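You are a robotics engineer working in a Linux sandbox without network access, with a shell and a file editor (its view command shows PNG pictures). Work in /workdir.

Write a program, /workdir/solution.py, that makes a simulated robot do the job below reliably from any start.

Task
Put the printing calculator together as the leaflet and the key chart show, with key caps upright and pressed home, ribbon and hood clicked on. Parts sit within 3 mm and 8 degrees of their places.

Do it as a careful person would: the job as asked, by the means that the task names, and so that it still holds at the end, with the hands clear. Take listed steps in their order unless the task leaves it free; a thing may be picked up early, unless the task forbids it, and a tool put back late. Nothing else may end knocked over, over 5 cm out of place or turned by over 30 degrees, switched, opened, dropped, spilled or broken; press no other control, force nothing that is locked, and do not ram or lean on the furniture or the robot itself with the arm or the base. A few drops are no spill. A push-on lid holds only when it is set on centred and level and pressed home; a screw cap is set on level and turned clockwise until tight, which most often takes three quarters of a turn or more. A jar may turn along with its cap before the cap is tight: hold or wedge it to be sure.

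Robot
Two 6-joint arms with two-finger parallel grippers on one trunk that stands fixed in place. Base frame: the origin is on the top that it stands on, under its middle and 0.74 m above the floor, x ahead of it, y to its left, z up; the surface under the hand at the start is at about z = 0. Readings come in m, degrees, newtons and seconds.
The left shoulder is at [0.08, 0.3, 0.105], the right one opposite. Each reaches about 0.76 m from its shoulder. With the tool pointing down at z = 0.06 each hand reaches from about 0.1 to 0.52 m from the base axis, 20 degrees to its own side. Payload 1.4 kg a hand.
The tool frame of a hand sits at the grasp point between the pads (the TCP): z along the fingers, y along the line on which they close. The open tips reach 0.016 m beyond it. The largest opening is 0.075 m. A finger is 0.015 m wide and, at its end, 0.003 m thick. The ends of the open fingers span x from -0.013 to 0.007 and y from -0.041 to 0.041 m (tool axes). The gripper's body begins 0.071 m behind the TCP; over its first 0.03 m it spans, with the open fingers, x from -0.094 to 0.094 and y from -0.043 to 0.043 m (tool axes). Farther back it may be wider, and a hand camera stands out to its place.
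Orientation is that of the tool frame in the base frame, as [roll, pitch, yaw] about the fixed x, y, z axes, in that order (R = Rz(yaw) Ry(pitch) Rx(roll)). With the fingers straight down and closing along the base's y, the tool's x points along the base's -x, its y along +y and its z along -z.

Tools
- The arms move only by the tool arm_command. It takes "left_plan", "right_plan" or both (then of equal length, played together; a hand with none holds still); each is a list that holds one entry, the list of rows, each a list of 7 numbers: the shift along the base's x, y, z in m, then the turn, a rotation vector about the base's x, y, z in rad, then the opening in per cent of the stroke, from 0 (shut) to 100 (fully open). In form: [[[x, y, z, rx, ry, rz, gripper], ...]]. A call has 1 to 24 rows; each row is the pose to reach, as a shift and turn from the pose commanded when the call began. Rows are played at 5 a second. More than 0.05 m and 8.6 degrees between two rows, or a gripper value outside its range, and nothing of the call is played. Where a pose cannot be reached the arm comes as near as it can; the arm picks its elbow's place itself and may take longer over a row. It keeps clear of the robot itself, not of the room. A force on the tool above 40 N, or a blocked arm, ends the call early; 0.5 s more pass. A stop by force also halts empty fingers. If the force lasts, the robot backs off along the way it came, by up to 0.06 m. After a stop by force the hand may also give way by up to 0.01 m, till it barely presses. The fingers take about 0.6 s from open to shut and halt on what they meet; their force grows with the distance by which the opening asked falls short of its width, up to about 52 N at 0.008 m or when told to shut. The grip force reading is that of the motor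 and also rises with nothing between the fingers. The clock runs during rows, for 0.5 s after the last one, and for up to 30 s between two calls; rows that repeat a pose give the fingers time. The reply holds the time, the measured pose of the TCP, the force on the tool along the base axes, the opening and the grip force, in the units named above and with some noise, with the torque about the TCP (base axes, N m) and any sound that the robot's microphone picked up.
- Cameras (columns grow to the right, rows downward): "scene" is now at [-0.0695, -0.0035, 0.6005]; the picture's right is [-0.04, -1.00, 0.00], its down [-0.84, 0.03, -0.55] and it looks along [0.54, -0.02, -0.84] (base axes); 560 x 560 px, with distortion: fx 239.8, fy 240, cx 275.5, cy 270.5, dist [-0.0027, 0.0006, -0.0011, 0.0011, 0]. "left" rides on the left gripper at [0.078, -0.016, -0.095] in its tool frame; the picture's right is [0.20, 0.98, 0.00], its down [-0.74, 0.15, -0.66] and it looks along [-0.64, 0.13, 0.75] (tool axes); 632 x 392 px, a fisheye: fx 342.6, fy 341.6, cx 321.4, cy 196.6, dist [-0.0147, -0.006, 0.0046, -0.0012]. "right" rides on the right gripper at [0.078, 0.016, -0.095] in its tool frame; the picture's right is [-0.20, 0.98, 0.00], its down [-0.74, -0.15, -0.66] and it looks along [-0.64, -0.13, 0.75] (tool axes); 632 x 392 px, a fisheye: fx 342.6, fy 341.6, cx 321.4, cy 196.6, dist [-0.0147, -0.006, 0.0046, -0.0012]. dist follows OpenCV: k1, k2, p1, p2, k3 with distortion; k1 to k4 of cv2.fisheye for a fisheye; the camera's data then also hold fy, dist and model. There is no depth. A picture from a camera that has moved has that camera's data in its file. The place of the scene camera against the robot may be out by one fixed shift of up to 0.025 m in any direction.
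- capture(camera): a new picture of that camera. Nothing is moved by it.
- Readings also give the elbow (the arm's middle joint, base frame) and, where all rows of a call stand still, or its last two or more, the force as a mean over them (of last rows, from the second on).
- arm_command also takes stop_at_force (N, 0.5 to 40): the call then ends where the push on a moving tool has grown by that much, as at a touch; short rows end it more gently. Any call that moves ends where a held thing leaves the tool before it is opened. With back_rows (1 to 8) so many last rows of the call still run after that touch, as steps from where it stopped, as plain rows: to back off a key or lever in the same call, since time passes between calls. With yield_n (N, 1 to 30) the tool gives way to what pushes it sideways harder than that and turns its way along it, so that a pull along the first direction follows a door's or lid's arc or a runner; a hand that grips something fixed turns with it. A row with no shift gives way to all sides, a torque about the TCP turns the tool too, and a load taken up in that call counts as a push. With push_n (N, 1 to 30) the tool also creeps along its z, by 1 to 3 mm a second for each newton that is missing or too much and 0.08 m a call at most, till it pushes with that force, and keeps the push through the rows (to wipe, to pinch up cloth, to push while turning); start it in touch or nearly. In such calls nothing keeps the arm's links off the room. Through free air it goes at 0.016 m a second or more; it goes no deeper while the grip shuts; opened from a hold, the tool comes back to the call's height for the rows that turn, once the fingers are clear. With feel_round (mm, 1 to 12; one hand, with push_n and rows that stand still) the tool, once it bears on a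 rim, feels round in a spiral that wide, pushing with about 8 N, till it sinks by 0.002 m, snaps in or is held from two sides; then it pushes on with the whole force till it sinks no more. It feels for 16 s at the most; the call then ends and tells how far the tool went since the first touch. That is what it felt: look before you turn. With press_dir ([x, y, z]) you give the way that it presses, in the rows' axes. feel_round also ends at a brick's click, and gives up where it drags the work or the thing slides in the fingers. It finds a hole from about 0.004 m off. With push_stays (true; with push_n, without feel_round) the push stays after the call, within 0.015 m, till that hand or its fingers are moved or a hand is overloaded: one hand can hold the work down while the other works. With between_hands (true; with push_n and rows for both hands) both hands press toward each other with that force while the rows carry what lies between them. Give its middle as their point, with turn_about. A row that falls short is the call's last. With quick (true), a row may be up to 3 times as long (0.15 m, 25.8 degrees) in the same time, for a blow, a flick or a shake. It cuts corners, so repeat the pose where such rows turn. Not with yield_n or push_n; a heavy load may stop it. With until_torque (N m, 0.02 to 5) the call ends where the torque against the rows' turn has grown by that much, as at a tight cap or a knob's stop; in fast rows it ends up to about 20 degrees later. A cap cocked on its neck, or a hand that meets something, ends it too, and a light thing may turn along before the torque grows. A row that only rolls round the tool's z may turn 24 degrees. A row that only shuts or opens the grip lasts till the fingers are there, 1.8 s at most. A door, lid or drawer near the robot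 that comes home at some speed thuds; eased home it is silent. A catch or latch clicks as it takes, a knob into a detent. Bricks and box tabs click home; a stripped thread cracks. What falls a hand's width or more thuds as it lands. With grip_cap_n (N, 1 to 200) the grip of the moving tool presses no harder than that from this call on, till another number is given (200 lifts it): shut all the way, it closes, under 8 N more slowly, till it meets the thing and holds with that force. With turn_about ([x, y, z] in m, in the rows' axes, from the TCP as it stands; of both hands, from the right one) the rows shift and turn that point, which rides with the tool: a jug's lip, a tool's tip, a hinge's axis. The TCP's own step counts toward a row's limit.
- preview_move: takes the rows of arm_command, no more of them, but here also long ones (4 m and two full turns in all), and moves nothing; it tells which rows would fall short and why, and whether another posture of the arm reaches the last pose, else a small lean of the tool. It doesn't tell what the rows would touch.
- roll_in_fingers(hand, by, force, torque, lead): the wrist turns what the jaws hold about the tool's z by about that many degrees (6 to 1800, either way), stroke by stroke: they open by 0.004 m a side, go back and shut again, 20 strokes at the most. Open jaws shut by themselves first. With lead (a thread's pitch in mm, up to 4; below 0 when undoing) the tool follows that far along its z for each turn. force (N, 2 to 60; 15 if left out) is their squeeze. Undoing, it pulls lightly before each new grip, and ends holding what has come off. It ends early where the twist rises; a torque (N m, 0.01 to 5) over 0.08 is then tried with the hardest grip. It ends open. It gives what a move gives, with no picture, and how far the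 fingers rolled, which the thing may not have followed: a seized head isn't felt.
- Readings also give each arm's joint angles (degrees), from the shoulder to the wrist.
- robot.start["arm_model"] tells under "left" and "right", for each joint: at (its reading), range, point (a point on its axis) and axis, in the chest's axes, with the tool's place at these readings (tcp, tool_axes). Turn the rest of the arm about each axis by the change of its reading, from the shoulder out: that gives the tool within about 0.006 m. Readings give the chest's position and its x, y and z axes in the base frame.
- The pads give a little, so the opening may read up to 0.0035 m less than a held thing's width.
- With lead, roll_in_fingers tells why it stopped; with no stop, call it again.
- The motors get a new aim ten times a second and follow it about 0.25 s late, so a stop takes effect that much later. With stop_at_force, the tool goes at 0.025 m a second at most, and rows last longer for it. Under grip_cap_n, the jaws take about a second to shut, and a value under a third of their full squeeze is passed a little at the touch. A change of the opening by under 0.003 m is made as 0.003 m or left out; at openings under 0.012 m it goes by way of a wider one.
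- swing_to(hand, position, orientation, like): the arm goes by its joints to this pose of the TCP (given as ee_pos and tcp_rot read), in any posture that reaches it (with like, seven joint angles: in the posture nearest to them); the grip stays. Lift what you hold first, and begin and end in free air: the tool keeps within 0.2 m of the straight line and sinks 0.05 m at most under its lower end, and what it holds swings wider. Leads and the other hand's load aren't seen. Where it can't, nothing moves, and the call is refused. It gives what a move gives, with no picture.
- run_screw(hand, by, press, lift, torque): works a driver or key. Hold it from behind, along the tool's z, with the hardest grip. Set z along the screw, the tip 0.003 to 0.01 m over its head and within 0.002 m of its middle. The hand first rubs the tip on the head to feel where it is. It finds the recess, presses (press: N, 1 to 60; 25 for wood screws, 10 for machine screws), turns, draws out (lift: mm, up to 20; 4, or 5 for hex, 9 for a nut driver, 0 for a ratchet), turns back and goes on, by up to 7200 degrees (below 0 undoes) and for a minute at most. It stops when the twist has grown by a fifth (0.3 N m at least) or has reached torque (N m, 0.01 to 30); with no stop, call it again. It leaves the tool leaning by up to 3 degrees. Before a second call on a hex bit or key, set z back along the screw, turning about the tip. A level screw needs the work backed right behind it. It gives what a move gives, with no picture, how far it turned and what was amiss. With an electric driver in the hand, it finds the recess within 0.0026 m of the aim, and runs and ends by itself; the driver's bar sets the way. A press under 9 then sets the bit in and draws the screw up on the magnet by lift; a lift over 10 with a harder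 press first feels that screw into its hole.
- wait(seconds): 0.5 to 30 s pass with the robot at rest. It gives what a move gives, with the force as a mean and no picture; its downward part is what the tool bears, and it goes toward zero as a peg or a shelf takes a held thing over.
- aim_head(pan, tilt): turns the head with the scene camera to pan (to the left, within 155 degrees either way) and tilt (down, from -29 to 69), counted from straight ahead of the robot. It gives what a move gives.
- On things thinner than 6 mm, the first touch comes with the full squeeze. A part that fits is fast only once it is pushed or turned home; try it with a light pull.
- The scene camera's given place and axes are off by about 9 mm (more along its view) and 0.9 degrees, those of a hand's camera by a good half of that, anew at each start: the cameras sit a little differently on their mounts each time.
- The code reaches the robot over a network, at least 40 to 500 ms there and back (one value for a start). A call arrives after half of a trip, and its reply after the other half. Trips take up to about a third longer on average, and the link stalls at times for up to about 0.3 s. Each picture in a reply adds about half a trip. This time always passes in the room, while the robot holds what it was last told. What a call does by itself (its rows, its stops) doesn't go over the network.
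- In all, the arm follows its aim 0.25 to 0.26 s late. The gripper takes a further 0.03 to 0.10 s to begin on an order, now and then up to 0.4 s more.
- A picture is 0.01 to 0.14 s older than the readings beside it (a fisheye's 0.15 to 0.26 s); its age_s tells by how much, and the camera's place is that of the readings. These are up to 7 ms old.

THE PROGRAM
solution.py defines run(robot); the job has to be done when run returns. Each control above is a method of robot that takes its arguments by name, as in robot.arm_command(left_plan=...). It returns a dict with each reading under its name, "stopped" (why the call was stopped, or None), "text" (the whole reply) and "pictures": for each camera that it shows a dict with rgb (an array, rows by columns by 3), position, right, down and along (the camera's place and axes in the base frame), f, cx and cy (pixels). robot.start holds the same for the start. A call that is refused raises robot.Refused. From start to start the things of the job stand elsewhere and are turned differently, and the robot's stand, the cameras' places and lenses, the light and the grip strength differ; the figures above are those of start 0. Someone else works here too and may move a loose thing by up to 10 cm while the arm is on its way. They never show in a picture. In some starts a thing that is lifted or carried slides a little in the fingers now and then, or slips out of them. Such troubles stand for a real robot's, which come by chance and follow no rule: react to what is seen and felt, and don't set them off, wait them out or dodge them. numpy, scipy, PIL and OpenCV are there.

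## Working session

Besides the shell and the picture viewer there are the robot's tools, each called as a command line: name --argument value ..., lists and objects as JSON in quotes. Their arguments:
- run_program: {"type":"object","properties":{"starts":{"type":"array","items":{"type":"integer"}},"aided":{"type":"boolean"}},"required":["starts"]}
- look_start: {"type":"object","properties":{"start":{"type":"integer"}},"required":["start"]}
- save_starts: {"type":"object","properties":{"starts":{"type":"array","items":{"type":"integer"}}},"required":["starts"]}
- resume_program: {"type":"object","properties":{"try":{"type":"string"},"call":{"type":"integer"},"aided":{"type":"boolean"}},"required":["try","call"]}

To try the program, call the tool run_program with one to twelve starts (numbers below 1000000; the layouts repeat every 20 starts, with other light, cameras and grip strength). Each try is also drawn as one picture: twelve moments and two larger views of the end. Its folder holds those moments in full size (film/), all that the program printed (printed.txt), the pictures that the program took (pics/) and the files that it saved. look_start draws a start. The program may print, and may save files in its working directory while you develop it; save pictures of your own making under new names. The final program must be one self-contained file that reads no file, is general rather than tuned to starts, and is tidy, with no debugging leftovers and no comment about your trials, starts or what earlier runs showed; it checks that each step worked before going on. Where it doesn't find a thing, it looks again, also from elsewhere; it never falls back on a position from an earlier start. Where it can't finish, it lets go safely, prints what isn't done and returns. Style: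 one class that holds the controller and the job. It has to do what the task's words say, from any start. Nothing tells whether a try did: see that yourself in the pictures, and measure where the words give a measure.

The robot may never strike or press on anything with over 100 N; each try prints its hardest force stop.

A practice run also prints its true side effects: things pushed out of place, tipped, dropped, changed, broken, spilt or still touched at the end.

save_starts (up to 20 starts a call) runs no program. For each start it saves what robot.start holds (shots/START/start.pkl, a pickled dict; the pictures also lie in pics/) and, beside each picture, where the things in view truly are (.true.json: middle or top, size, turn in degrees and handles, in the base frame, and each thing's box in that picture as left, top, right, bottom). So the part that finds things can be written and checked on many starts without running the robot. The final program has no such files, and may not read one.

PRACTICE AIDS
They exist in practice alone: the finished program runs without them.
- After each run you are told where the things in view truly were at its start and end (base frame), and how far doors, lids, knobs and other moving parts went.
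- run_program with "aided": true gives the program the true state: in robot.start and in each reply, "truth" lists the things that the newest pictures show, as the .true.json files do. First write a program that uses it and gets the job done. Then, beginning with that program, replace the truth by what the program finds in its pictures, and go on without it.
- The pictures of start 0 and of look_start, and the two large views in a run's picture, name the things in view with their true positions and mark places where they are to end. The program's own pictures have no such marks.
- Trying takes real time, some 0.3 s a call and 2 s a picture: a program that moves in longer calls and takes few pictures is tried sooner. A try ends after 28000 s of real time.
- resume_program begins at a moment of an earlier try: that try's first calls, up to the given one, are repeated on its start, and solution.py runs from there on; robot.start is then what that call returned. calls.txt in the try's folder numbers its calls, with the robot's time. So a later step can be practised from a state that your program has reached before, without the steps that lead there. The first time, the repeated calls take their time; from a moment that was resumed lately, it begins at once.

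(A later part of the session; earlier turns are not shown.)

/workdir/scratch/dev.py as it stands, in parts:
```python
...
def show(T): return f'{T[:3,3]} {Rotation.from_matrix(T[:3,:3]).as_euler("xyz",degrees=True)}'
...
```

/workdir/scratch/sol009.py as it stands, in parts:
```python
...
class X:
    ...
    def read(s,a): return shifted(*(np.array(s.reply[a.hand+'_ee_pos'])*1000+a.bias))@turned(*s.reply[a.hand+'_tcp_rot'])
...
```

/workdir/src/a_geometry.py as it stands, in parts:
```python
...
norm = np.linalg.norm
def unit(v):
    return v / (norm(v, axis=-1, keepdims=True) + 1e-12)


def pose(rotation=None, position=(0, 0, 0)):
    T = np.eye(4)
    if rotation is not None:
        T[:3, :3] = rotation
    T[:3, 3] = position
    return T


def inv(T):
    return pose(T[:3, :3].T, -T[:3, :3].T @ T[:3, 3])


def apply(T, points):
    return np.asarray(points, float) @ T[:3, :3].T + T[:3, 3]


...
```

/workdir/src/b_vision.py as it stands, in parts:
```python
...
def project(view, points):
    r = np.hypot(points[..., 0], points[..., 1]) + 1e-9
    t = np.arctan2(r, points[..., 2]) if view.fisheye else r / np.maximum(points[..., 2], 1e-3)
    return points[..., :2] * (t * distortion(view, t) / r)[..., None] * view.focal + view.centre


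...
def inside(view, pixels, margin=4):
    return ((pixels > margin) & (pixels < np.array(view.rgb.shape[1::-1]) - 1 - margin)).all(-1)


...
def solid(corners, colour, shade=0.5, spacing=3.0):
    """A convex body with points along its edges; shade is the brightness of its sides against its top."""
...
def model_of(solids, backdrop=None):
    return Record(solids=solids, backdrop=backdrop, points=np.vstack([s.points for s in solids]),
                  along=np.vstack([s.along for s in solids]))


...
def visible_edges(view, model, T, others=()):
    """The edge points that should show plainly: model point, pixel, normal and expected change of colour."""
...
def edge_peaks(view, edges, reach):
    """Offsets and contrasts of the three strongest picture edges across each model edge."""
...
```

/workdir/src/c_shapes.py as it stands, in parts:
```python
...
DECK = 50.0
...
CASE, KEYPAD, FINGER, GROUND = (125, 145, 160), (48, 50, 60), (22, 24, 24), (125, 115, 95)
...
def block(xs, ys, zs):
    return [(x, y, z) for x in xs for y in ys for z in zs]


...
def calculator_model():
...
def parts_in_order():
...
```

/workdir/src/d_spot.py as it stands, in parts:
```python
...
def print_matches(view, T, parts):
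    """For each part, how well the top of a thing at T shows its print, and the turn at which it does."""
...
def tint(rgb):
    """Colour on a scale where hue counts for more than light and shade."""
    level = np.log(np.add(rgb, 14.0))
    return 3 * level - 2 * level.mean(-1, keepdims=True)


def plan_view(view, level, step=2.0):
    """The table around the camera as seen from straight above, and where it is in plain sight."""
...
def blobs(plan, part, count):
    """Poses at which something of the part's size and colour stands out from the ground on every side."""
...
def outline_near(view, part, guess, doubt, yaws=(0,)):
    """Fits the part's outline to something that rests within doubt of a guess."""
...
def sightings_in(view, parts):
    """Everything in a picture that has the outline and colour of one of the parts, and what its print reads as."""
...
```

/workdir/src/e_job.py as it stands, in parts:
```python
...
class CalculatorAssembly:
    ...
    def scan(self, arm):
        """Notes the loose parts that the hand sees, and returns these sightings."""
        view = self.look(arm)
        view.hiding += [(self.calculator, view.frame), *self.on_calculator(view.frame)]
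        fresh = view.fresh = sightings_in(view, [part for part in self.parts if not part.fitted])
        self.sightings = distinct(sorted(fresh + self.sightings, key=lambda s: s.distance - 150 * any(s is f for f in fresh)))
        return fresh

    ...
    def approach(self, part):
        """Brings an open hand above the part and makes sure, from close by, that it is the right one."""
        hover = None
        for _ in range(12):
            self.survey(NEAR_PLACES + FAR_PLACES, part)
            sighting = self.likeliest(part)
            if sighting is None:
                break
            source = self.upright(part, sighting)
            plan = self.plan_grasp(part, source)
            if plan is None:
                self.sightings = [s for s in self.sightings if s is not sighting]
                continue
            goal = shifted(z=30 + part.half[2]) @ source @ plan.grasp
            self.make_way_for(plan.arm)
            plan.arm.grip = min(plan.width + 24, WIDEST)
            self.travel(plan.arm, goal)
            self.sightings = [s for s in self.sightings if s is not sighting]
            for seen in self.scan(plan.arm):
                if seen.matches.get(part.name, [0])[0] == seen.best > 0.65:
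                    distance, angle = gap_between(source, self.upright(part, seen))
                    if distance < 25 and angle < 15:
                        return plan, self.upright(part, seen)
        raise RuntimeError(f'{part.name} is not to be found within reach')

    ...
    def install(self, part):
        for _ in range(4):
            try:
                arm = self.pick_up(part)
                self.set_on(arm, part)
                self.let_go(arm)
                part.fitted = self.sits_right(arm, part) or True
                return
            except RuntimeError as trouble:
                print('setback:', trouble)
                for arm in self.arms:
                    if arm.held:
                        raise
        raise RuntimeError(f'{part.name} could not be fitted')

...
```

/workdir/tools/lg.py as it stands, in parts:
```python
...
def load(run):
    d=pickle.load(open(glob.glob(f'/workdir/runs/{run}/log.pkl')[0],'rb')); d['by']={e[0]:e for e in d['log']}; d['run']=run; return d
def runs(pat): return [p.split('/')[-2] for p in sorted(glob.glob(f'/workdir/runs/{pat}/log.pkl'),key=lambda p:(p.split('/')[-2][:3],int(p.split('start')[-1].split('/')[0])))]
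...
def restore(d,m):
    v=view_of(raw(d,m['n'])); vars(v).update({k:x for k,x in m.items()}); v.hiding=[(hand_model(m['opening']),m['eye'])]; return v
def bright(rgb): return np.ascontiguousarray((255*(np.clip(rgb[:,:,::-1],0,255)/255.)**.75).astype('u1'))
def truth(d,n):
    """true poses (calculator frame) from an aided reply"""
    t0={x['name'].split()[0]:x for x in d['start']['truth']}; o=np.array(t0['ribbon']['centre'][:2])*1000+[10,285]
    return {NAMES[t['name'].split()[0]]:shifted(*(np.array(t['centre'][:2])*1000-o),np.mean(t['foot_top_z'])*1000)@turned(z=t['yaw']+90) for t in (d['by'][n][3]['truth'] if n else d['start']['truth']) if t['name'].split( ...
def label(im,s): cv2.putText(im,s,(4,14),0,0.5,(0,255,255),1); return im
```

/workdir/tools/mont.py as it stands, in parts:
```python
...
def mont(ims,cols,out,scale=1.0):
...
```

```bash
cd /workdir && cat src/c_shapes.py src/d_spot.py scratch/dev.py scratch/e7.py tools/lg.py tools/mk.sh tools/mont.py
```

```text
# ---------------------------------------------------------------- the things

TRAY_FLOOR = 4.0
DECK = 50.0
BOARD_FOOT = 134.0
KEY_CHART = (('7', '8', '9', '-'), ('4', '5', '6', '+'), ('1', '2', '3', 'T'), (None, '0', None, None))
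KEY_COLUMNS = (52.0, 21.0, -10.0, -50.0)
KEY_ROWS = ((-12.0, 44.0), (-43.0, 38.0), (-74.0, 32.0), (-105.0, 26.0))
KEY_COLOURS = {'-': (205, 45, 45), '+': (45, 95, 205), 'T': (50, 170, 90)}
STEM_PLATE, STEM_TOP = 6.45, 14.0
FINGER_TIP = np.array([0.8, 0.0, 13.1])
WIDEST = 75.0

WHITE, CREAM, BLACK, STEEL = (225, 225, 225), (230, 225, 190), (30, 32, 38), (150, 152, 155)
INKY = (90, 32, 38)
CASE, KEYPAD, FINGER, GROUND = (125, 145, 160), (48, 50, 60), (22, 24, 24), (125, 115, 95)


UNDERLINE = (1.0, -3, -4.7, 3, -4.7)
PRINTS = {
    '0': [(1.3, 0, 4.6, 1.8, 3.7, 2.6, 1.4, 2.6, -1.4, 1.8, -3.7, 0, -4.6, -1.8, -3.7, -2.6, -1.4, -2.6, 1.4,
           -1.8, 3.7, 0, 4.6)],
    '1': [(1.3, -2.4, 3, 0.2, 4.5, 0.2, -4.5), (1.1, -2.6, -4.6, 2.8, -4.6)],
    '2': [(1.3, -2.5, 2.7, -1.7, 4.1, 0, 4.6, 1.8, 4, 2.4, 2.3, 1.5, 0.3, -1.6, -2.4, -2.7, -4.5, 2.7, -4.5)],
    '3': [(1.3, -2.5, 2.8, -1.6, 4.2, 0, 4.6, 1.8, 4, 2.4, 2.4, 1.5, 0.7, -0.6, 0.1, 1.7, -0.5, 2.7, -2.2, 2, -4,
           0, -4.6, -1.8, -4.1, -2.7, -2.6)],
    '4': [(1.2, 1.6, -4.6, 1.6, 4.5, -3, -2.2, 3.1, -2.2)],
    '5': [(1.3, 2.3, 4.5, -2, 4.5, -2.3, 0.1, 0.3, 1.2, 2.1, 0.3, 2.7, -1.7, 2, -3.8, 0, -4.6, -1.8, -4.1, -2.6, -2.9)],
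    '6': [(1.1, 1.9, 3.9, 0.2, 4.9, -1.4, 4, -2.1, 1.2, -1.6, -1.6, 0.1, -2.6, 1.6, -2, 2.2, -0.2, 1.6, 1.5, 0.2, 2.1,
           -2, 0.8), UNDERLINE],
    '7': [(1.3, -2.7, 4.5, 2.7, 4.5, 0.9, 1.3, -0.3, -1.7, -0.7, -4.6)],
    '8': [(1.1, 0, 1.3, -1.9, 2.4, -1.7, 4.2, 0, 4.9, 1.7, 4.2, 1.9, 2.4, 0, 1.3, -2.1, 0.2, -1.9, -1.9, 0, -2.6,
           1.9, -1.9, 2.1, 0.2, 0, 1.3), UNDERLINE],
    '9': [(1.1, -1.9, -1.6, -0.2, -2.6, 1.4, -1.7, 2.1, 1.1, 1.6, 3.9, -0.1, 4.9, -1.6, 4.3, -2.2, 2.5, -1.6, 0.8,
           -0.2, 0.2, 2, 1.5), UNDERLINE],
    '-': [(2.2, -3.7, 0, 3.7, 0)],
    '+': [(2.2, -3.7, 0, 3.7, 0), (2.2, 0, -3.7, 0, 3.7)],
    'T': [(2, -3.8, 4.3, 3.8, 4.3), (2.4, 0, 4, 0, -4.2)],
    'ribbon': [(1.2, -6, 2.5, -6, -2.5), (1.2, -3.5, -2.5, -3.5, 2.5, 0.2, -2.5, 0.2, 2.5), (1.2, 2.8, 2.5, 2.8, -2.5),
               (1.2, 6.2, 2.5, 3.2, 0, 6.4, -2.5)],
    'hood': [(3, -30, 0, 30, 0)],
}


def block(xs, ys, zs):
    return [(x, y, z) for x in xs for y in ys for z in zs]


def square(x, y, half, *levels):
    return block((x - half, x + half), (y - half, y + half), levels)


def calculator_model():
    solids = [solid(block((4.65, 127.8), (-81.45, 81.45), (0, DECK)), CASE),
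              solid(block((-123.7, -120.3), (-76.3, 76.3), (0, 19.7)), CASE),
              solid(block((51.15, 58.8), (-29.8, 29.8), (DECK, DECK + 8.8)), (110, 110, 112)),
              solid(square(35, 0, 2.9, DECK, DECK + 6.3), STEEL, spacing=1.5)]
    cheek = ((-123.7, 0), (-123.7, 26.1), (4.65, 48.4), (4.65, 0))
    rail = ((-2.85, 0), (2.85, 0), (-2.85, 5.1), (2.85, 5.1), (-0.5, 7.5), (0.5, 7.5))
    prong = ((10.9, 23.5), (4.7, 23.5), (4.7, 32), (8.4, 38.8), (10.9, 38.8))
    for s in (1, -1):
        fork = (s * 30.7, s * 34.4)
        solids += [solid([(x, s * y, z) for x, z in cheek for y in (76.3, 81.45)], CASE),
                   solid([(x, s * 53.45 + y, DECK + z) for x in (16.8, 61.1) for y, z in rail], BLACK, 0.8),
                   solid(block((96.1, 117.9), fork, (DECK, DECK + 23.5)), STEEL, 0.75)]
        solids += [solid([(107 + t * x, y, DECK + z) for x, z in prong for y in fork], STEEL, 0.75) for t in (1, -1)]
    for (x, z), keys in zip(KEY_ROWS, KEY_CHART):
        solids.append(solid(block((x - 15.5, x + 16.65), (-76.3, 76.3), (0, z)), KEYPAD, 0.3))
        for y, key in zip(KEY_COLUMNS, keys):
            if key:
                peg = square(x, y, 2.76, z + STEM_PLATE, z + 12.6) + square(x, y, 1.9, z + STEM_TOP)
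                solids += [solid(square(x, y, 5.4, z, z + STEM_PLATE), STEEL, 0.2, 2.1), solid(peg, STEEL, 0.6, 2)]
    return model_of(solids)


def finger_rings(opening, side):
    """Cross-sections of a finger in the tool frame, from its tip to its root."""
    rings = ((13.1, -5.4, 7.0, -0.2, 2.75), (-13.6, -28.6, 6.85, 0.65, 7.5),
             (-50.8, -62.8, 6.7, 3.3, 23.1), (-62.0, -62.8, 6.7, 3.3, 23.1))
    return [block((x0, x1), (side * (opening / 2 + y0), side * (opening / 2 + y1)), (z,))
            for z, x0, x1, y0, y1 in rings]


def hand_model(opening):
    solids = [solid(block((-90, 12), (-65, 65), (-100, -62)), FINGER, 1, 0)]
    for side in (1, -1):
        rings = finger_rings(opening, side)
        solids += [solid(a + b, FINGER, 1) for a, b in zip(rings, rings[1:])]
    return model_of(solids, backdrop=(120, 120, 120))


def cylinder(radius, half, sides):
    angles = np.linspace(0, 2 * np.pi, sides, endpoint=False)
    return [(radius * np.cos(a), y, radius * np.sin(a)) for a in angles for y in (-half, half)]


def room_model():
    """What the hand has to stay off: the trays' floor, and the boards that lean behind the calculator."""
    board = [(x, y, z) for x, z in ((BOARD_FOOT, 0), (BOARD_FOOT + 230, 400), (900, 0)) for y in (-900, 900)]
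    floor = block((-900, 900), (-900, 900), (-50, TRAY_FLOOR))
    return model_of([solid(corners, GROUND, spacing=0) for corners in (board, floor)])


def hand_points(opening):
    """Points on the fingers and under the gripper's body, in the tool frame."""
    return np.vstack([hand_model(opening).points, grid(spread(94, 11.75), spread(60, 15), [-71]),
                      grid(spread(48, 12) - 40, spread(60, 15), [-62])])


def clearance(points, scene):
    """How far the points stay from the bodies of a scene, which lists (model, pose)."""
    return min((apply(inv(T), points) @ body.planes[:, :3].T + body.planes[:, 3]).max(1).min()
               for model, T in scene for body in model.solids)


def part_of(name, size, colour, foot, symmetry, model=None, **handling):
    """A part's own frame lies at its middle, turned as it is to sit on the calculator.

    tips: how far above its underside the fingers end; entry: how far above its seat it stands when it
    misses its mount; hover: a height at which it touches nothing; press: the arm's travel that clicks it on.
    """
    half = np.array(size) / 2
    model = model or model_of([solid(block(*zip(0.2 - half, half - 0.2)), colour, 0.55, min(size) / 8.5)])
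    return Record(name=name, half=half, colour=colour, seat=shifted(*foot) @ shifted(z=half[2]), symmetry=symmetry,
                  model=model, marks=PRINTS.get(name), fitted=False, **handling)


def parts_in_order():
    roll = model_of([solid(cylinder(24, 28, 36), WHITE, 0.8, 4), solid(cylinder(4, 40, 12), BLACK, 0.8, 2)])
    parts = [part_of('ribbon', (22, 56, 15), INKY, (35, 0, DECK), 360,
                     label=(5, 8), squeeze=200, tips=6, entry=6.3, hover=17, press=34),
             part_of('hood', (52, 120, 24), CREAM, (39, 0, DECK), 180,
                     label=(8, 42), squeeze=200, tips=10, entry=7.5, hover=23, press=34),
             part_of('roll', (48, 56, 48), WHITE, (107, 0, DECK + 3.8), 180, roll,
                     squeeze=30, tips=17, entry=15, hover=23, press=0)]
    for (x, z), keys in zip(KEY_ROWS, KEY_CHART):
        parts += [part_of(key, (17, 50 if key == '0' else 17, 13), KEY_COLOURS.get(key, WHITE), (x, y, z + 7),
                          {'+': 90, '-': 180, '0': 180}.get(key, 360),
                          label=(6.5, 6), squeeze=200, tips=4, entry=6, hover=13, press=20)
                  for y, key in zip(KEY_COLUMNS, keys) if key]
    return parts


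def grasp_on(part, yaw, lean):
    """The tool in the part's frame, with the pads on the part's upright axis."""
    lowest = 5 * np.cos(np.radians(lean)) + 6.2 * abs(np.sin(np.radians(lean)))
    return shifted(z=lowest + part.tips - part.half[2]) @ downward(yaw, lean) @ shifted(*(5 * UP - FINGER_TIP))
# ---------------------------------------------------------------- finding loose parts

def flattened(view, T, half, step):
    """The pixels of a patch in the plane z = 0 of a pose in the camera; its x runs up and its y to the left."""
    x, y = np.meshgrid(-spread(half[0], step), -spread(half[1], step), indexing='ij')
    points = apply(T, np.dstack([x, y, 0 * x]))
    return points, project(view, points)


def print_image(marks, half, step, blur):
    """Strokes, each a width and a run of points (to the right, upward), as ink on a patch."""
    fine = np.zeros([round(2 * h / step + 1) * 4 for h in half], np.uint8)
    for width, *path in marks:
        points = (np.reshape(path, (-1, 2)) * [1, -1] / step * 4 + np.array(fine.shape[::-1]) / 2 - 0.5) * 16
        cv2.polylines(fine, [np.round(points).astype(np.int32)], False, 255, round(width / step * 4), cv2.LINE_AA, 4)
    return cv2.GaussianBlur(cv2.resize(fine, None, fx=0.25, fy=0.25, interpolation=cv2.INTER_AREA).astype(np.float32),
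                            (0, 0), blur / step)


def print_matches(view, T, parts):
    """For each part, how well the top of a thing at T shows its print, and the turn at which it does."""
    step, half = 0.5, np.array(parts[0].label)
    turns = (0, 90, 180, 270) if parts[0].half[0] == parts[0].half[1] else (0, 180)
    patches = [sample(view.rgb, flattened(view, T @ turned(z=turn) @ shifted(z=parts[0].half[2]), half + 1.5, step)[1])
               for turn in turns]
    patches = [fine_detail(np.log(patch.mean(2) + 14), 1.6 / step) for patch in patches]
    matches = {}
    for part in parts:
        ink = fine_detail(print_image(part.marks, half, step, 1.1 * norm(T[:3, 3]) / view.focal[0]), 1.6 / step)
        ink *= 1 if min(part.colour) < 128 else -1
        matches[part.name] = max((cv2.matchTemplate(patch, ink, cv2.TM_CCOEFF_NORMED).max(), turn)
                                 for patch, turn in zip(patches, turns))
    return matches


def fine_detail(image, size):
    return image - cv2.GaussianBlur(image, (0, 0), size)


def tint(rgb):
    """Colour on a scale where hue counts for more than light and shade."""
    level = np.log(np.add(rgb, 14.0))
    return 3 * level - 2 * level.mean(-1, keepdims=True)


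def plan_view(view, level, step=2.0):
    """The table around the camera as seen from straight above, and where it is in plain sight."""
    middle = shifted(*inv(view.frame)[:2, 3], level)
    points, pixels = flattened(view, view.frame @ middle, (300, 300), step)
    coarse = unit(points[::2, ::2])
    hidden = (cast(view.hiding, coarse.reshape(-1, 3))[2] >= 0).reshape(coarse.shape[:2])
    hidden = cv2.resize(cv2.dilate(hidden.astype(np.uint8), None), points.shape[:2])
    known = inside(view, pixels, 1) & (hidden == 0) & (apply(inv(view.frame), points)[..., 0] < BOARD_FOOT)
    return Record(middle=middle, step=step, tint=tint(sample(view.rgb, pixels)), known=known)


def blobs(plan, part, count):
    """Poses at which something of the part's size and colour stands out from the ground on every side."""
    image = np.dstack([plan.known * (plan.tint @ unit(tint(part.colour) - tint(GROUND))), plan.known]).astype('f4')
    size, centre = plan.known.shape, (np.array(plan.known.shape) - 1) / 2
    length = np.round(1.6 * part.half[:2] / plan.step).astype(int)
    reach = np.round(np.add.outer(part.half[:2], [-6, 0.5 * part.half[2] + 6]) / plan.step).astype(int)
    yaws = np.arange(0, 90, 45) if length[0] == length[1] else np.arange(0, 180, 15)
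    scores = []
    for yaw in yaws:
        turn = cv2.getRotationMatrix2D(centre, -float(yaw), 1)
        squared = cv2.warpAffine(image, turn, size)
        strips = np.array([[np.roll(blurred, sign * offset, axis) for offset in reach[axis]]
                           for axis, blurred in enumerate((cv2.blur(squared, (length[1], 5)),
                                                           cv2.blur(squared, (5, length[0])))) for sign in (1, -1)])
        means, seen = strips[..., 0] / (strips[..., 1] + 1e-6), (strips[..., 1] > 0.25).all(1)
        contrasts = np.where(seen, np.tanh(means[:, 0] - means[:, 1]), 0.2)
        score = np.where(seen.sum(0) > 2, contrasts.min(0) + contrasts.mean(0) / 2, 0)
        scores.append(cv2.warpAffine(score.astype('f4'), turn, size, flags=cv2.WARP_INVERSE_MAP))
    best, found = cv2.GaussianBlur(np.max(scores, 0), (0, 0), 1.5), []
    while len(found) < count and best.max() > 0.15:
        row, column = np.unravel_index(best.argmax(), size)
        yaw = yaws[np.argmax([score[row, column] for score in scores])]
        found.append(plan.middle @ shifted(*(centre - [row, column]) * plan.step) @ turned(z=yaw))
        cv2.circle(best, (int(column), int(row)), int(1.3 * reach[:, 1].min()), 0, -1)
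    return found


def outline_near(view, part, guess, doubt, yaws=(0,)):
    """Fits the part's outline to something that rests within doubt of a guess."""
    shifts = spread(doubt, doubt / 7)
    fits = []
    for T in around(view.frame @ guess, yaw=yaws):
        start = search(view, part.model, T, around(T, shifts, shifts, yaw=spread(12, 6)), view.hiding, 1, 1.5)[0]
        fits.append(fit(view, part.model, start, view.hiding, (10, 10, 1, 0.003, 0.003, 0.2), (4, 3)))
    return best_of(fits)


def sightings_in(view, parts):
    """Everything in a picture that has the outline and colour of one of the parts, and what its print reads as."""
    plan, kinds, sightings = plan_view(view, TRAY_FLOOR + 10), {}, []
    for part in parts:
        kinds.setdefault((*part.half, *part.colour), []).append(part)
    for kind in kinds.values():
        part = kind[0]
        for guess in blobs(plan, part, len(kind) + 3):
            guess[2, 3] = TRAY_FLOOR + part.half[2]
            yaws = (-30, 0, 30) if part.half[0] == part.half[1] else (0,)
            found = outline_near(view, part, guess, 8 + 0.3 * part.half.max(), yaws)
            if found.share > 0.5 and found.count > 30:
                matches = print_matches(view, found.pose, kind) if part.marks else {part.name: (found.share, 0)}
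                sightings.append(Record(pose=inv(view.frame) @ found.pose, shape=part, matches=matches,
                                        best=max(matches.values())[0], distance=norm(found.pose[:3, 3])))
    return distinct(sorted(sightings, key=lambda s: -s.best))


def distinct(sightings):
    """Of sightings at one spot, the first."""
    kept = []
    for new in sightings:
        if all(gap_between(new.pose, old.pose)[0] > old.shape.half[:2].min() + 4 for old in kept):
            kept.append(new)
    return kept


# ================= development only
import pickle, time, traceback
np.set_printoptions(suppress=True,linewidth=220,precision=2)
K=np.repeat([1,57.3],3)
def show(T): return f'{T[:3,3]} {Rotation.from_matrix(T[:3,:3]).as_euler("xyz",degrees=True)}'
NAMES=dict(zero='0',one='1',two='2',three='3',four='4',five='5',six='6',seven='7',eight='8',nine='9',plus='+',minus='-',total='T',printer='hood',paper='roll',ribbon='ribbon')
class Spy:
    def __init__(s,robot):
        s.robot=robot; s.start=robot.start; s.Refused=robot.Refused; s.log=[]; s.n=0; s.views=[]; s.note=print
    def __getattr__(s,name):
        f=getattr(s.robot,name)
        def call(**k):
            s.n+=1; r=f(**k); s.log.append((s.n,name,k,r))
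            extra=[l for l in r['text'].split('\n') if not l.startswith(('left_','right_','chest','head','clock','left joints','right joints','truth'))] if name!='capture' else []
            if r['stopped'] or extra: s.note('   #',name,str(r['stopped'])[:150],str(extra)[:300])
            return r
        return call
def spied(robot,body):
    spy=Spy(robot); job=CalculatorAssembly(spy); look=job.look; t0=time.process_time()
    def seen(arm):
        v=look(arm); v.n=spy.n; v.hand=arm.hand; v.eye=arm.eye; v.opening=job.opening(arm); v.kin=v.frame; v.held=arm.held and arm.held.name; v.fitted=[p.name for p in job.parts if p.fitted]; v.by=traceback.extract_stack()[-2].name
        if spy.views: spy.views[-1]={k:x for k,x in vars(spy.views[-1]).items() if k not in('rgb','light','hiding')}
        spy.views.append(v); return v
    job.look=seen; job.spy=spy
    try: body(job)
    finally:
        if spy.views: spy.views[-1]={k:x for k,x in vars(spy.views[-1]).items() if k not in('rgb','light','hiding')}
        print('calls',spy.n,'pictures',len(spy.views),'cpu',round(time.process_time()-t0),'clock',job.readings['clock'])
        pickle.dump(dict(start=spy.start,log=spy.log,views=spy.views,world=job.world),open('log.pkl','wb'))
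import sys
def body(job):
    notes=open('notes.txt','w'); spy=job.spy; out=sys.stdout
    def note(*a): print(spy.n,*a,file=notes,flush=True)
    spy.note=note
    def wrap(name,after):
        f=getattr(job,name)
        def g(*a,**k):
            r=f(*a,**k); after(r,*a); return r
        setattr(job,name,g)
    V=lambda:spy.views[-1]
    wrap('plan_grasp',lambda r,p,s:note('== plan',p.name,r and (r.arm.hand,np.array(r.info)),show(s)))
    wrap('scan',lambda r,a:note('scan',[(max(s.matches,key=s.matches.get),round(float(s.best),2)) for s in r]))
    wrap('pick_up',lambda a,p:note('picked',round(V().found.share,2),show(a.held.in_hand),round(job.opening(a),1)))
    wrap('watch',lambda r,a:note('  off',step_between(a.held.part.seat,r.part)*K,'inhand',a.held.in_hand[:3,3],'depth',round(a.held.depth,1),'shares',round(V().part.share,2),round(V().found.share,2),V().found.count,'F',job.readings[a.hand+'_ft_force']))
    wrap('press_home',lambda r,a,p:note('  pressed',r,'F',job.readings[a.hand+'_ft_force']))
    wrap('sits_right',lambda r,a,p:note('sits',p.name,r,step_between(p.seat,inv(V().frame)@V().part.pose)*K,round(V().part.share,2),round(V().found.share,2),V().found.count))
    try: job.assemble()
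    except Exception as e: print('FAILED',repr(e)); note(traceback.format_exc())
    print('fitted',' '.join(p.name for p in job.parts if p.fitted))
def run(robot): spied(robot,body)
import sys,pickle,glob,functools; sys.path.insert(0,'/workdir'); sys.path.insert(0,'/workdir/tools')
from solution import *; from mont import mont
@functools.lru_cache(None)
def load(run):
    d=pickle.load(open(glob.glob(f'/workdir/runs/{run}/log.pkl')[0],'rb')); d['by']={e[0]:e for e in d['log']}; d['run']=run; return d
def runs(pat): return [p.split('/')[-2] for p in sorted(glob.glob(f'/workdir/runs/{pat}/log.pkl'),key=lambda p:(p.split('/')[-2][:3],int(p.split('start')[-1].split('/')[0])))]
def raw(d,n): return list(d['by'][n][3]['pictures'].values())[0]
def restore(d,m):
    v=view_of(raw(d,m['n'])); vars(v).update({k:x for k,x in m.items()}); v.hiding=[(hand_model(m['opening']),m['eye'])]; return v
def bright(rgb): return np.ascontiguousarray((255*(np.clip(rgb[:,:,::-1],0,255)/255.)**.75).astype('u1'))
def truth(d,n):
    """true poses (calculator frame) from an aided reply"""
    t0={x['name'].split()[0]:x for x in d['start']['truth']}; o=np.array(t0['ribbon']['centre'][:2])*1000+[10,285]
    return {NAMES[t['name'].split()[0]]:shifted(*(np.array(t['centre'][:2])*1000-o),np.mean(t['foot_top_z'])*1000)@turned(z=t['yaw']+90) for t in (d['by'][n][3]['truth'] if n else d['start']['truth']) if t['name'].split()[0] in NAMES and 'tray' not in t['name']}
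def label(im,s): cv2.putText(im,s,(4,14),0,0.5,(0,255,255),1); return im
#!/bin/bash
cd /workdir; for f in src/*.py; do cat $f; [ $f != src/e_job.py ] && printf '\n\n'; done > solution.py; [ $# -gt 0 ] && cat scratch/dev.py "$@" >> solution.py; python -m py_compile solution.py
import sys,cv2,numpy as np
def mont(ims,cols,out,scale=1.0):
    h=max(i.shape[0] for i in ims); w=max(i.shape[1] for i in ims)
    rows=(len(ims)+cols-1)//cols
    g=np.zeros((rows*h,cols*w,3),np.uint8)
    for k,i in enumerate(ims):
        if i.ndim==2: i=cv2.cvtColor(i,cv2.COLOR_GRAY2BGR)
        g[(k//cols)*h:(k//cols)*h+i.shape[0],(k%cols)*w:(k%cols)*w+i.shape[1]]=i
    if scale!=1: g=cv2.resize(g,None,fx=scale,fy=scale,interpolation=cv2.INTER_CUBIC if scale>1 else cv2.INTER_AREA)
    cv2.imwrite(out,g)
if __name__=='__main__':
    out,cols,scale=sys.argv[1],int(sys.argv[2]),float(sys.argv[3])
    ims=[]
    for f in sys.argv[4:]:
        im=cv2.imread(f)
        if 'scene' not in f and 'film' not in f: im=np.ascontiguousarray(im[::-1,::-1])
        cv2.putText(im,f.split('/')[-1],(4,14),0,0.5,(0,255,255),1)
        ims.append(im)
    mont(ims,cols,out,scale)
```

```bash
cd /workdir && cat > scratch/f1.py <<'E'
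import sys; sys.path.insert(0,'/workdir/tools')
from lg import *
d=load('011_start1')
ims=[]
for m in d['views']:
    if m['n'] in (22,24,36,48):
        v=restore(d,m); im=bright(v.rgb)
        t=truth(d,0)
        p=parts_in_order()[0]
        for q in project(v,apply(v.frame@t['ribbon'],p.model.points)): cv2.circle(im,(int(q[0]),int(q[1])),1,(0,255,0),-1)
        ims.append(label(np.ascontiguousarray(im[::-1,::-1]),str(m['n'])))
        print(m['n'],m['opening'],show(inv(v.frame)@v.eye))
mont(ims,2,'scratch/o.png')
E
python scratch/f1.py
```

```text
22 0.0 [  26.13 -240.08  131.59] [-179.7     0.02  179.61]
24 75.0 [ -11.02 -290.66   60.27] [179.8    9.75 179.36]
36 74.7 [ -11.14 -291.82   64.85] [-179.31    9.97  179.36]
48 75.0 [ -11.67 -293.27   64.48] [-179.4    10.16  179.47]
```

View /workdir/scratch/o.png

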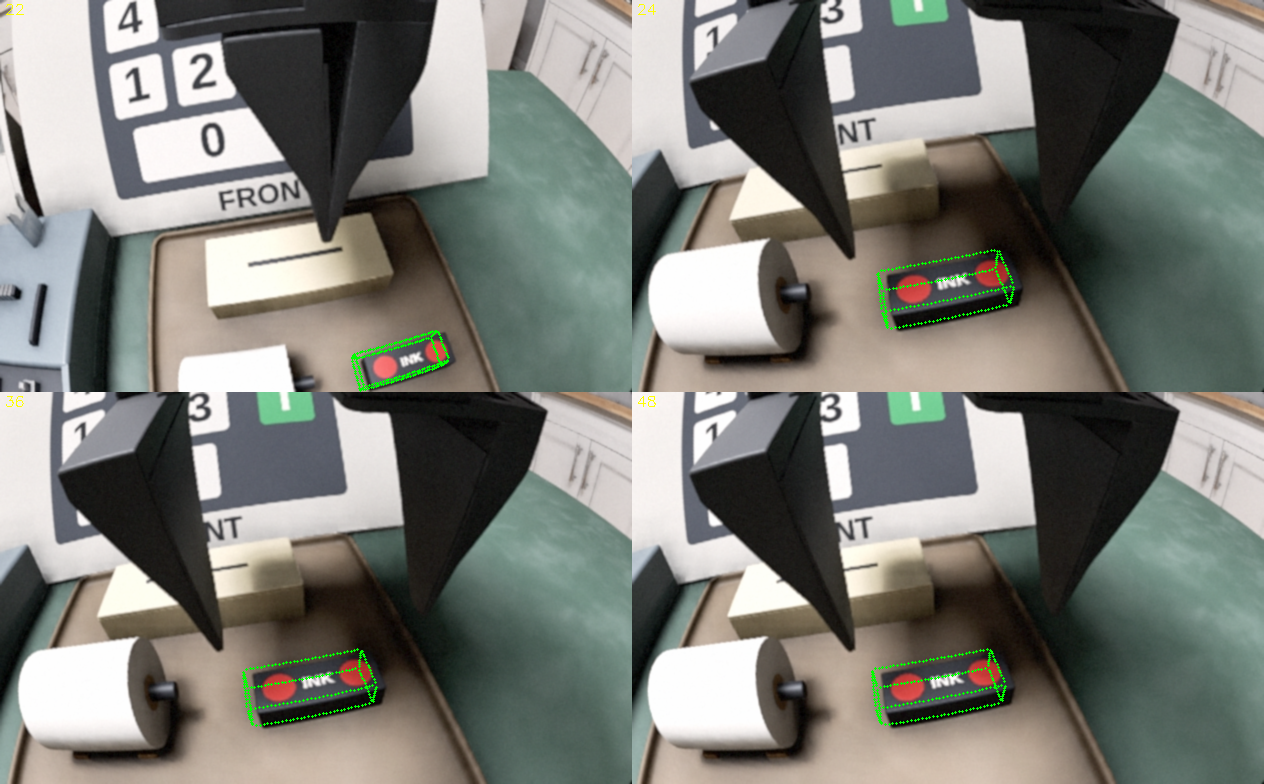

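```bash
cd /workdir && cat > scratch/f2.py <<'E'
import sys; sys.path.insert(0,'/workdir/tools')
from lg import *
d=load('011_start1')
ims=[]
P=parts_in_order(); p=P[0]; t=truth(d,0)
for m in d['views']:
    if m['n'] in (22,24,36,48):
        v=restore(d,m); v.hiding.append((calculator_model(),v.frame))
        plan=plan_view(v,14)
        print(m['n'],[np.round(b[:2,3]-t['ribbon'][:2,3]) for b in blobs(plan,p,4)])
        f=outline_near(v,p,t['ribbon'],12); print('  ',f.share,f.count,show(inv(v.frame)@f.pose),print_matches(v,f.pose,[p]))
        im=plan.tint @ unit(tint(p.colour) - tint(GROUND)); ims.append(np.clip((im+4)*40*plan.known,0,255).astype('u1'))
        e=visible_edges(v,p.model,f.pose,v.hiding); at,c=edge_peaks(v,e,3)
        im=cv2.resize(bright(v.rgb),None,fx=4,fy=4,interpolation=cv2.INTER_CUBIC)
        for q,a,cc in zip(e.pixels,at,c): cv2.circle(im,tuple(int(x) for x in q*4+1.5),1,(0,255,0) if ((np.abs(a)<1)&(cc>0)).any() else (0,0,255),-1)
        c=(project(v,f.pose[:3,3])*4).astype(int); ims.append(im[max(0,c[1]-200):c[1]+200,c[0]-320:c[0]+320][::-1,::-1])
mont(ims[1::2]+ims[::2],2,'scratch/o.png')
E
python scratch/f2.py
```

```text
22 [array([  8., -38.]), array([120., 134.]), array([ 82., -38.]), array([-2., -6.])]
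   0.9923664122137404 130 [ -12.75 -289.92   11.78] [ 0.01  0.06 -0.68] {'ribbon': (np.float32(0.85839534), 0)}
24 [array([ 6., 73.]), array([-20.,  79.]), array([34., 81.]), array([ 98., 143.])]
   0.9264705882352942 126 [ -12.75 -288.72   11.63] [-0.02  0.06  0.12] {'ribbon': (np.float32(0.83858377), 0)}
36 [array([ 6., 71.]), array([-20.,  77.]), array([34., 81.]), array([100., 141.])]
   0.9338235294117647 127 [ -12.61 -288.97   11.52] [-0.01  0.06  0.15] {'ribbon': (np.float32(0.83894235), 0)}
48 [array([ 5., 71.]), array([-21.,  77.]), array([33., 81.]), array([ 99., 141.])]
   0.9411764705882353 128 [ -12.96 -288.94   11.62] [-0.02  0.06  0.16] {'ribbon': (np.float32(0.83666456), 0)}
```

View /workdir/scratch/o.png

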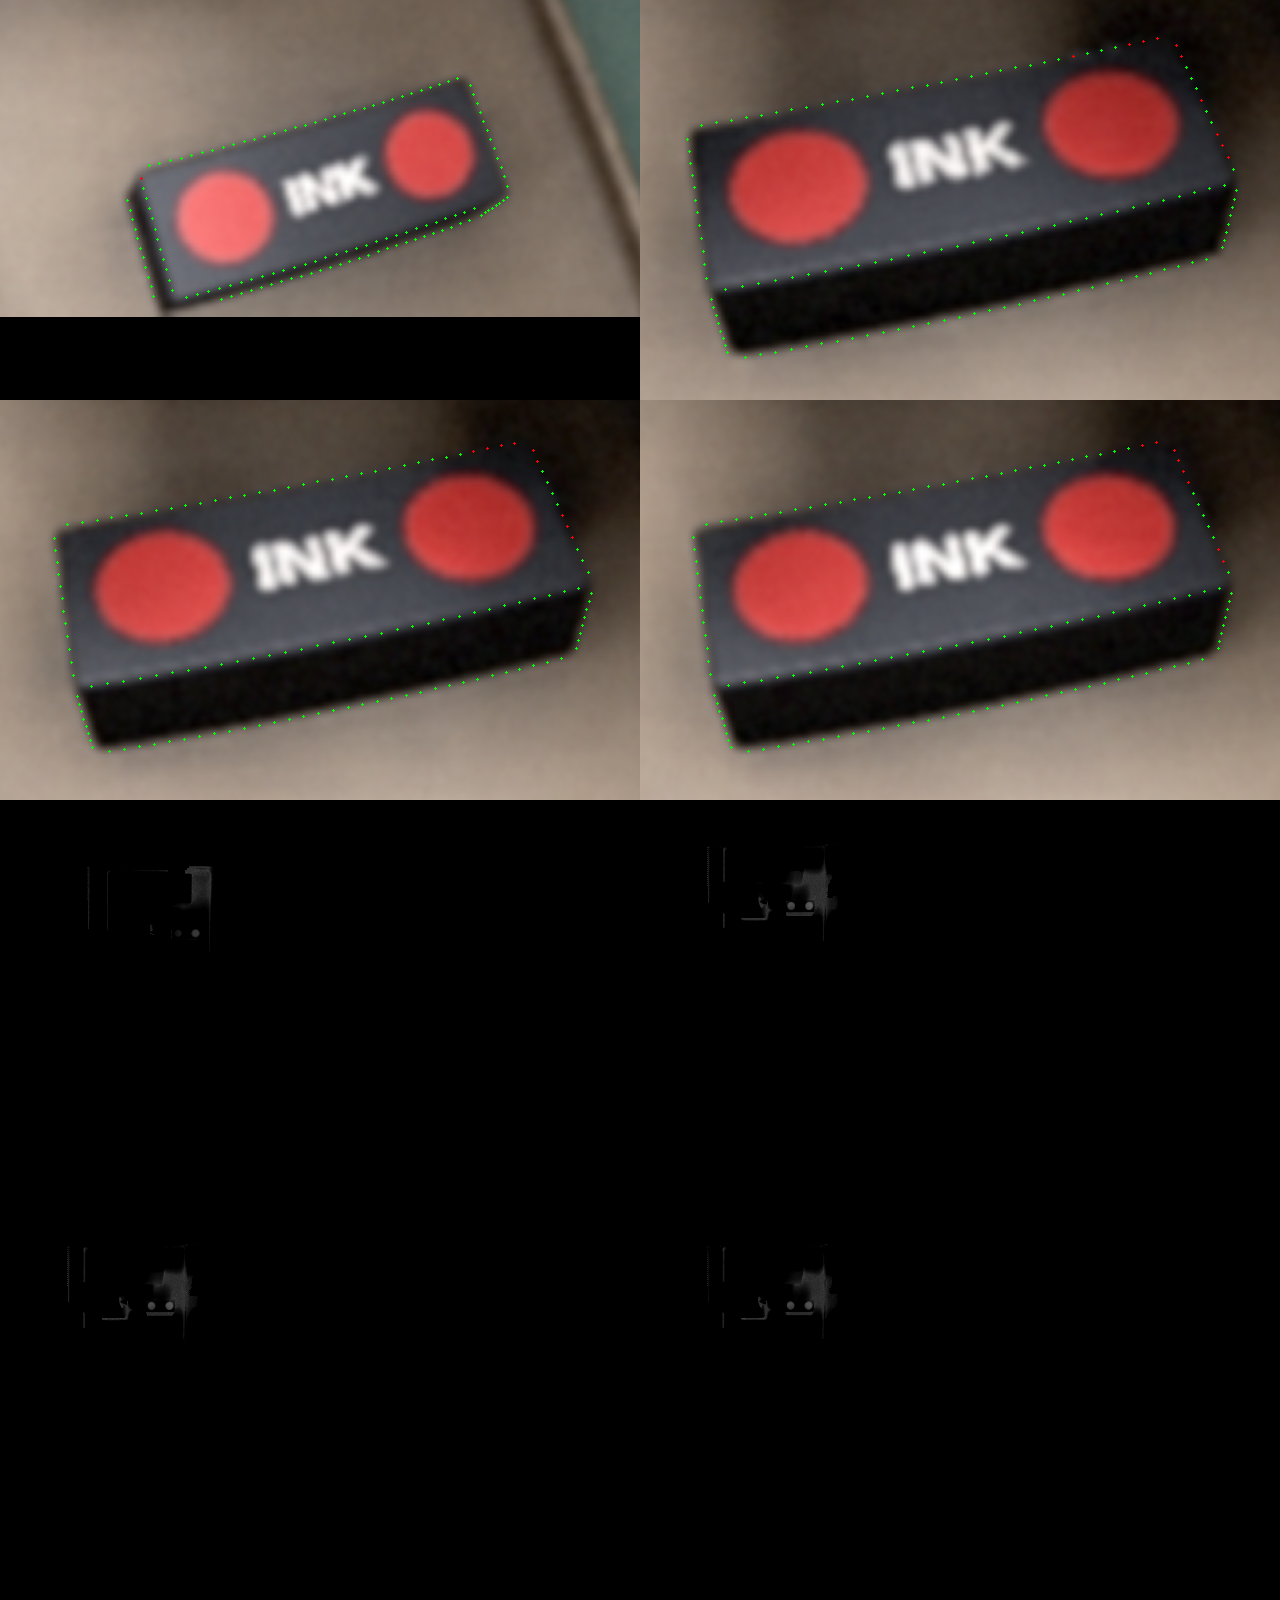

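```bash
cd /workdir && cat > scratch/f3.py <<'E'
import sys; sys.path.insert(0,'/workdir/tools')
from lg import *
import copy
P=parts_in_order(); p=P[0]
C=calculator_model()
cols=[(90,32,38),(120,45,50),(150,55,60),(170,60,70),(130,70,80),(205,45,45),(60,32,38)]
for r in runs('010_*')+['011_start1']:
    d=load(r); t=truth(d,0)
    for m in d['views']:
        if m['n']>50 or m['hand']!='right': continue
        v=restore(d,m); v.hiding.append((C,v.frame))
        px=project(v,apply(v.frame@t['ribbon'],[[0,25,7],[0,-25,7]]))
        if not inside(v,px).all() or m['by'] in('calibrate_arm',): continue
        plan=plan_view(v,14); out=[]
        for c in cols:
            q=copy.copy(p); q.colour=c
            e=[norm(b[:2,3]-t['ribbon'][:2,3]) for b in blobs(plan,q,8)]
            k=[i for i,x in enumerate(e) if x<15]; out.append(k[0] if k else '-')
        print(r,m['n'],*out)
E
python scratch/f3.py
```

```text
010_start1 22 - - - - - - -
010_start1 24 3 1 1 1 0 1 -
010_start1 26 - 5 0 1 0 1 -
010_start2 22 - - - 7 - - -
010_start2 24 3 1 1 1 0 1 -
010_start2 26 5 1 0 0 0 0 -
010_start3 22 - 2 1 3 1 2 -
010_start3 24 0 0 1 1 0 1 7
010_start3 26 - - - - - - -
010_start4 22 - 2 1 3 1 3 7
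010_start4 24 2 2 4 2 1 7 7
010_start4 26 - 7 1 1 2 1 -
010_start5 22 2 2 6 6 2 - -
010_start5 24 0 1 1 1 0 2 -
010_start5 26 - - 4 1 - 2 -
010_start6 22 1 2 4 3 1 5 -
010_start6 24 2 0 1 1 0 1 -
010_start6 26 - 7 1 0 1 2 -
010_start8 22 1 2 2 3 1 6 -
010_start8 24 0 0 1 1 0 1 -
010_start8 26 - 3 1 - 1 - -
010_start10 22 - - - - - 4 -
010_start10 24 1 1 1 1 0 1 -
010_start10 26 - - 1 1 1 1 -
010_start11 22 - 2 2 3 2 7 -
010_start11 24 2 2 1 1 0 5 -
010_start11 26 - - 1 1 0 1 -
010_start12 22 - - - 3 - 6 -
010_start12 24 5 3 1 1 0 3 -
010_start12 26 - 6 1 1 1 1 -
010_start14 22 1 2 3 - 2 - -
010_start14 24 3 1 1 1 1 2 -
010_start14 26 - - - - - - -
010_start15 22 - 2 3 3 2 4 -
010_start15 24 1 0 1 1 0 1 7
010_start15 26 - 2 0 0 0 0 -
011_start1 20 - - - - - - -
011_start1 22 3 1 1 1 0 1 -
011_start1 24 7 5 0 0 0 1 -
011_start1 32 - - 3 1 - 1 -
011_start1 34 1 1 1 1 0 1 -
011_start1 36 - 4 0 0 0 1 -
011_start1 44 - - - - - - -
011_start1 46 0 1 1 1 0 1 -
011_start1 48 - 4 0 0 0 1 -
```

```bash
cd /workdir && python - <<'E'
import re
def sub(f,a,b,n=1):
    s=open(f).read(); assert a in s,(f,a); open(f,'w').write(s.replace(a,b) if n==0 else s.replace(a,b,n))
sub('src/c_shapes.py',"INKY = (90, 32, 38)","INKY = (150, 55, 60)")
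sub('src/c_shapes.py',"""def part_of(""","""def box_model(size, colour):
    half = np.array(size) / 2 - 0.2
    return model_of([solid(block(*zip(-half, half)), colour, 0.55, min(size) / 8.5)])


def part_of(""")
sub('src/c_shapes.py',"""    model = model or model_of([solid(block(*zip(0.2 - half, half - 0.2)), colour, 0.55, min(size) / 8.5)])
""","")
sub('src/c_shapes.py',"model=model, marks","model=model or box_model(size, colour), marks")
sub('src/c_shapes.py',"(35, 0, DECK), 360,\n","(35, 0, DECK), 360, box_model((22, 56, 15), KEYPAD),\n")
sub('src/d_spot.py',"def sightings_in(view, parts):","def sightings_in(view, parts, earlier=()):")
sub('src/d_spot.py',"""        for guess in blobs(plan, part, len(kind) + 3):
""","""        known = [s.pose.copy() for s in earlier if s.shape.kind == part.kind]
        for guess in known + blobs(plan, part, len(kind) + 4):
""")
sub('src/d_spot.py',"kinds.setdefault((*part.half, *part.colour), [])","kinds.setdefault(part.kind, [])")
sub('src/c_shapes.py',"fitted=False, **handling","kind=(size, colour), fitted=False, **handling")
sub('src/e_job.py',"if not part.fitted])\n        self.sightings = distinct","if not part.fitted], self.sightings)\n        self.sightings = distinct")
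sub('src/e_job.py',"""            self.sightings = [s for s in self.sightings if s is not sighting]
            for seen in self.scan(plan.arm):
""","""            fresh = self.scan(plan.arm)
            self.sightings = [s for s in self.sightings if s is not sighting]
            for seen in fresh:
""")
sub('src/e_job.py',"for _ in range(12):","for _ in range(4):")
sub('src/e_job.py',"""        for _ in range(4):
            try:""","""        for _ in range(2):
            try:""")
E
tools/mk.sh scratch/e7.py
```

```text
(no output)
```

run_program --starts '[1]' --aided true

```text
start 1: the program ran to its end; ended at 70 s after 31 calls; force stops 0; side effects: tenkey ribbon is still touched; picture: runs/012_start1/film.png
truly, at the start (base frame, m): paper roll middle [0.34, -0.235, 0.028], turned -90.0 degrees; zero key cap middle [0.242, 0.18, 0.011], turned -98.0 degrees; one key cap middle [0.36, 0.18, 0.011], turned -91.0 degrees; two key cap middle [0.255, -0.22, 0.011], turned 6.0 degrees; three key cap middle [0.42, 0.12, 0.011], turned -94.0 degrees; four key cap middle [0.3, 0.18, 0.011], turned -177.0 degrees; five key cap middle [0.42, 0.24, 0.011], turned -97.0 degrees; six key cap middle [0.255, -0.34, 0.011], turned -90.0 degrees; seven key cap middle [0.36, 0.12, 0.011], turned 7.0 degrees; eight key cap middle [0.255, -0.28, 0.011], turned -93.0 degrees; nine key cap middle [0.36, 0.24, 0.011], turned -176.0 degrees; total key cap middle [0.3, 0.12, 0.011], turned -96.0 degrees; plus key cap middle [0.42, 0.18, 0.011], turned -89.0 degrees; minus key cap middle [0.3, 0.24, 0.011], turned 8.0 degrees; ribbon cassette middle [0.34, -0.335, 0.012], turned -90.0 degrees; printer hood middle [0.423, -0.28, 0.016], turned -90.0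 degrees
truly, at the end (base frame, m): paper roll middle [0.34, -0.235, 0.028], turned -90.0 degrees; zero key cap middle [0.242, 0.18, 0.011], turned -98.0 degrees; one key cap middle [0.36, 0.18, 0.011], turned -91.0 degrees; two key cap middle [0.255, -0.22, 0.011], turned 6.0 degrees; three key cap middle [0.42, 0.12, 0.011], turned -94.0 degrees; four key cap middle [0.3, 0.18, 0.011], turned -177.0 degrees; five key cap middle [0.42, 0.24, 0.011], turned -97.0 degrees; seven key cap middle [0.36, 0.12, 0.011], turned 7.0 degrees; eight key cap middle [0.255, -0.28, 0.011], turned -93.0 degrees; nine key cap middle [0.36, 0.24, 0.011], turned -176.0 degrees; total key cap middle [0.3, 0.12, 0.011], turned -96.0 degrees; plus key cap middle [0.42, 0.18, 0.011], turned -89.0 degrees; minus key cap middle [0.3, 0.24, 0.011], turned 8.0 degrees; ribbon cassette middle [0.386, -0.053, 0.103], turned -90.0 degrees; printer hood middle [0.423, -0.28, 0.016], turned -90.0 degrees; printing calculator middle [0.35, -0.05, 0.045], turned -90.0 degrees
FAILED AttributeError("'types.SimpleNamespace' object has no attribute 'name'")
fitted 
calls 31 pictures 12 cpu 20 clock 69.5
```

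```bash
cd /workdir && sed -i 's/arm.held and arm.held.name/arm.held and arm.held.part.name/' scratch/dev.py && tools/mk.sh scratch/e7.py
```

```text
(no output)
```

run_program --starts '[1]' --aided true

```text
start 1: the program ran to its end; ended at 200 s after 113 calls; force stops 0; side effects: tenkey roll is still touched; picture: runs/013_start1/film.png
truly, at the start (base frame, m): paper roll middle [0.34, -0.235, 0.028], turned -90.0 degrees; zero key cap middle [0.242, 0.18, 0.011], turned -98.0 degrees; one key cap middle [0.36, 0.18, 0.011], turned -91.0 degrees; two key cap middle [0.255, -0.22, 0.011], turned 6.0 degrees; three key cap middle [0.42, 0.12, 0.011], turned -94.0 degrees; four key cap middle [0.3, 0.18, 0.011], turned -177.0 degrees; five key cap middle [0.42, 0.24, 0.011], turned -97.0 degrees; six key cap middle [0.255, -0.34, 0.011], turned -90.0 degrees; seven key cap middle [0.36, 0.12, 0.011], turned 7.0 degrees; eight key cap middle [0.255, -0.28, 0.011], turned -93.0 degrees; nine key cap middle [0.36, 0.24, 0.011], turned -176.0 degrees; total key cap middle [0.3, 0.12, 0.011], turned -96.0 degrees; plus key cap middle [0.42, 0.18, 0.011], turned -89.0 degrees; minus key cap middle [0.3, 0.24, 0.011], turned 8.0 degrees; ribbon cassette middle [0.34, -0.335, 0.012], turned -90.0 degrees; printer hood middle [0.423, -0.28, 0.016], turned -90.0 degrees
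truly, at the end (base frame, m): paper roll middle [0.443, -0.057, 0.168], turned -91.0 degrees; zero key cap middle [0.242, 0.18, 0.011], turned -98.0 degrees; one key cap middle [0.36, 0.18, 0.011], turned -91.0 degrees; two key cap middle [0.255, -0.22, 0.011], turned 6.0 degrees; three key cap middle [0.42, 0.12, 0.011], turned -94.0 degrees; four key cap middle [0.3, 0.18, 0.011], turned -177.0 degrees; five key cap middle [0.42, 0.24, 0.011], turned -97.0 degrees; seven key cap middle [0.36, 0.12, 0.011], turned 7.0 degrees; eight key cap middle [0.255, -0.28, 0.011], turned -93.0 degrees; nine key cap middle [0.36, 0.24, 0.011], turned -176.0 degrees; total key cap middle [0.3, 0.12, 0.011], turned -96.0 degrees; plus key cap middle [0.42, 0.18, 0.011], turned -89.0 degrees; minus key cap middle [0.3, 0.24, 0.011], turned 8.0 degrees; printer hood middle [0.389, -0.05, 0.062], turned -90.0 degrees; printing calculator middle [0.35, -0.05, 0.045], turned -90.0 degrees; key chart middle [0.58, -0.27, 0.133], turned -90.0 degrees
setback: roll does not go onto its mount
FAILED RuntimeError('roll does not go onto its mount')
fitted ribbon hood
calls 113 pictures 47 cpu 39 clock 199.7
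```

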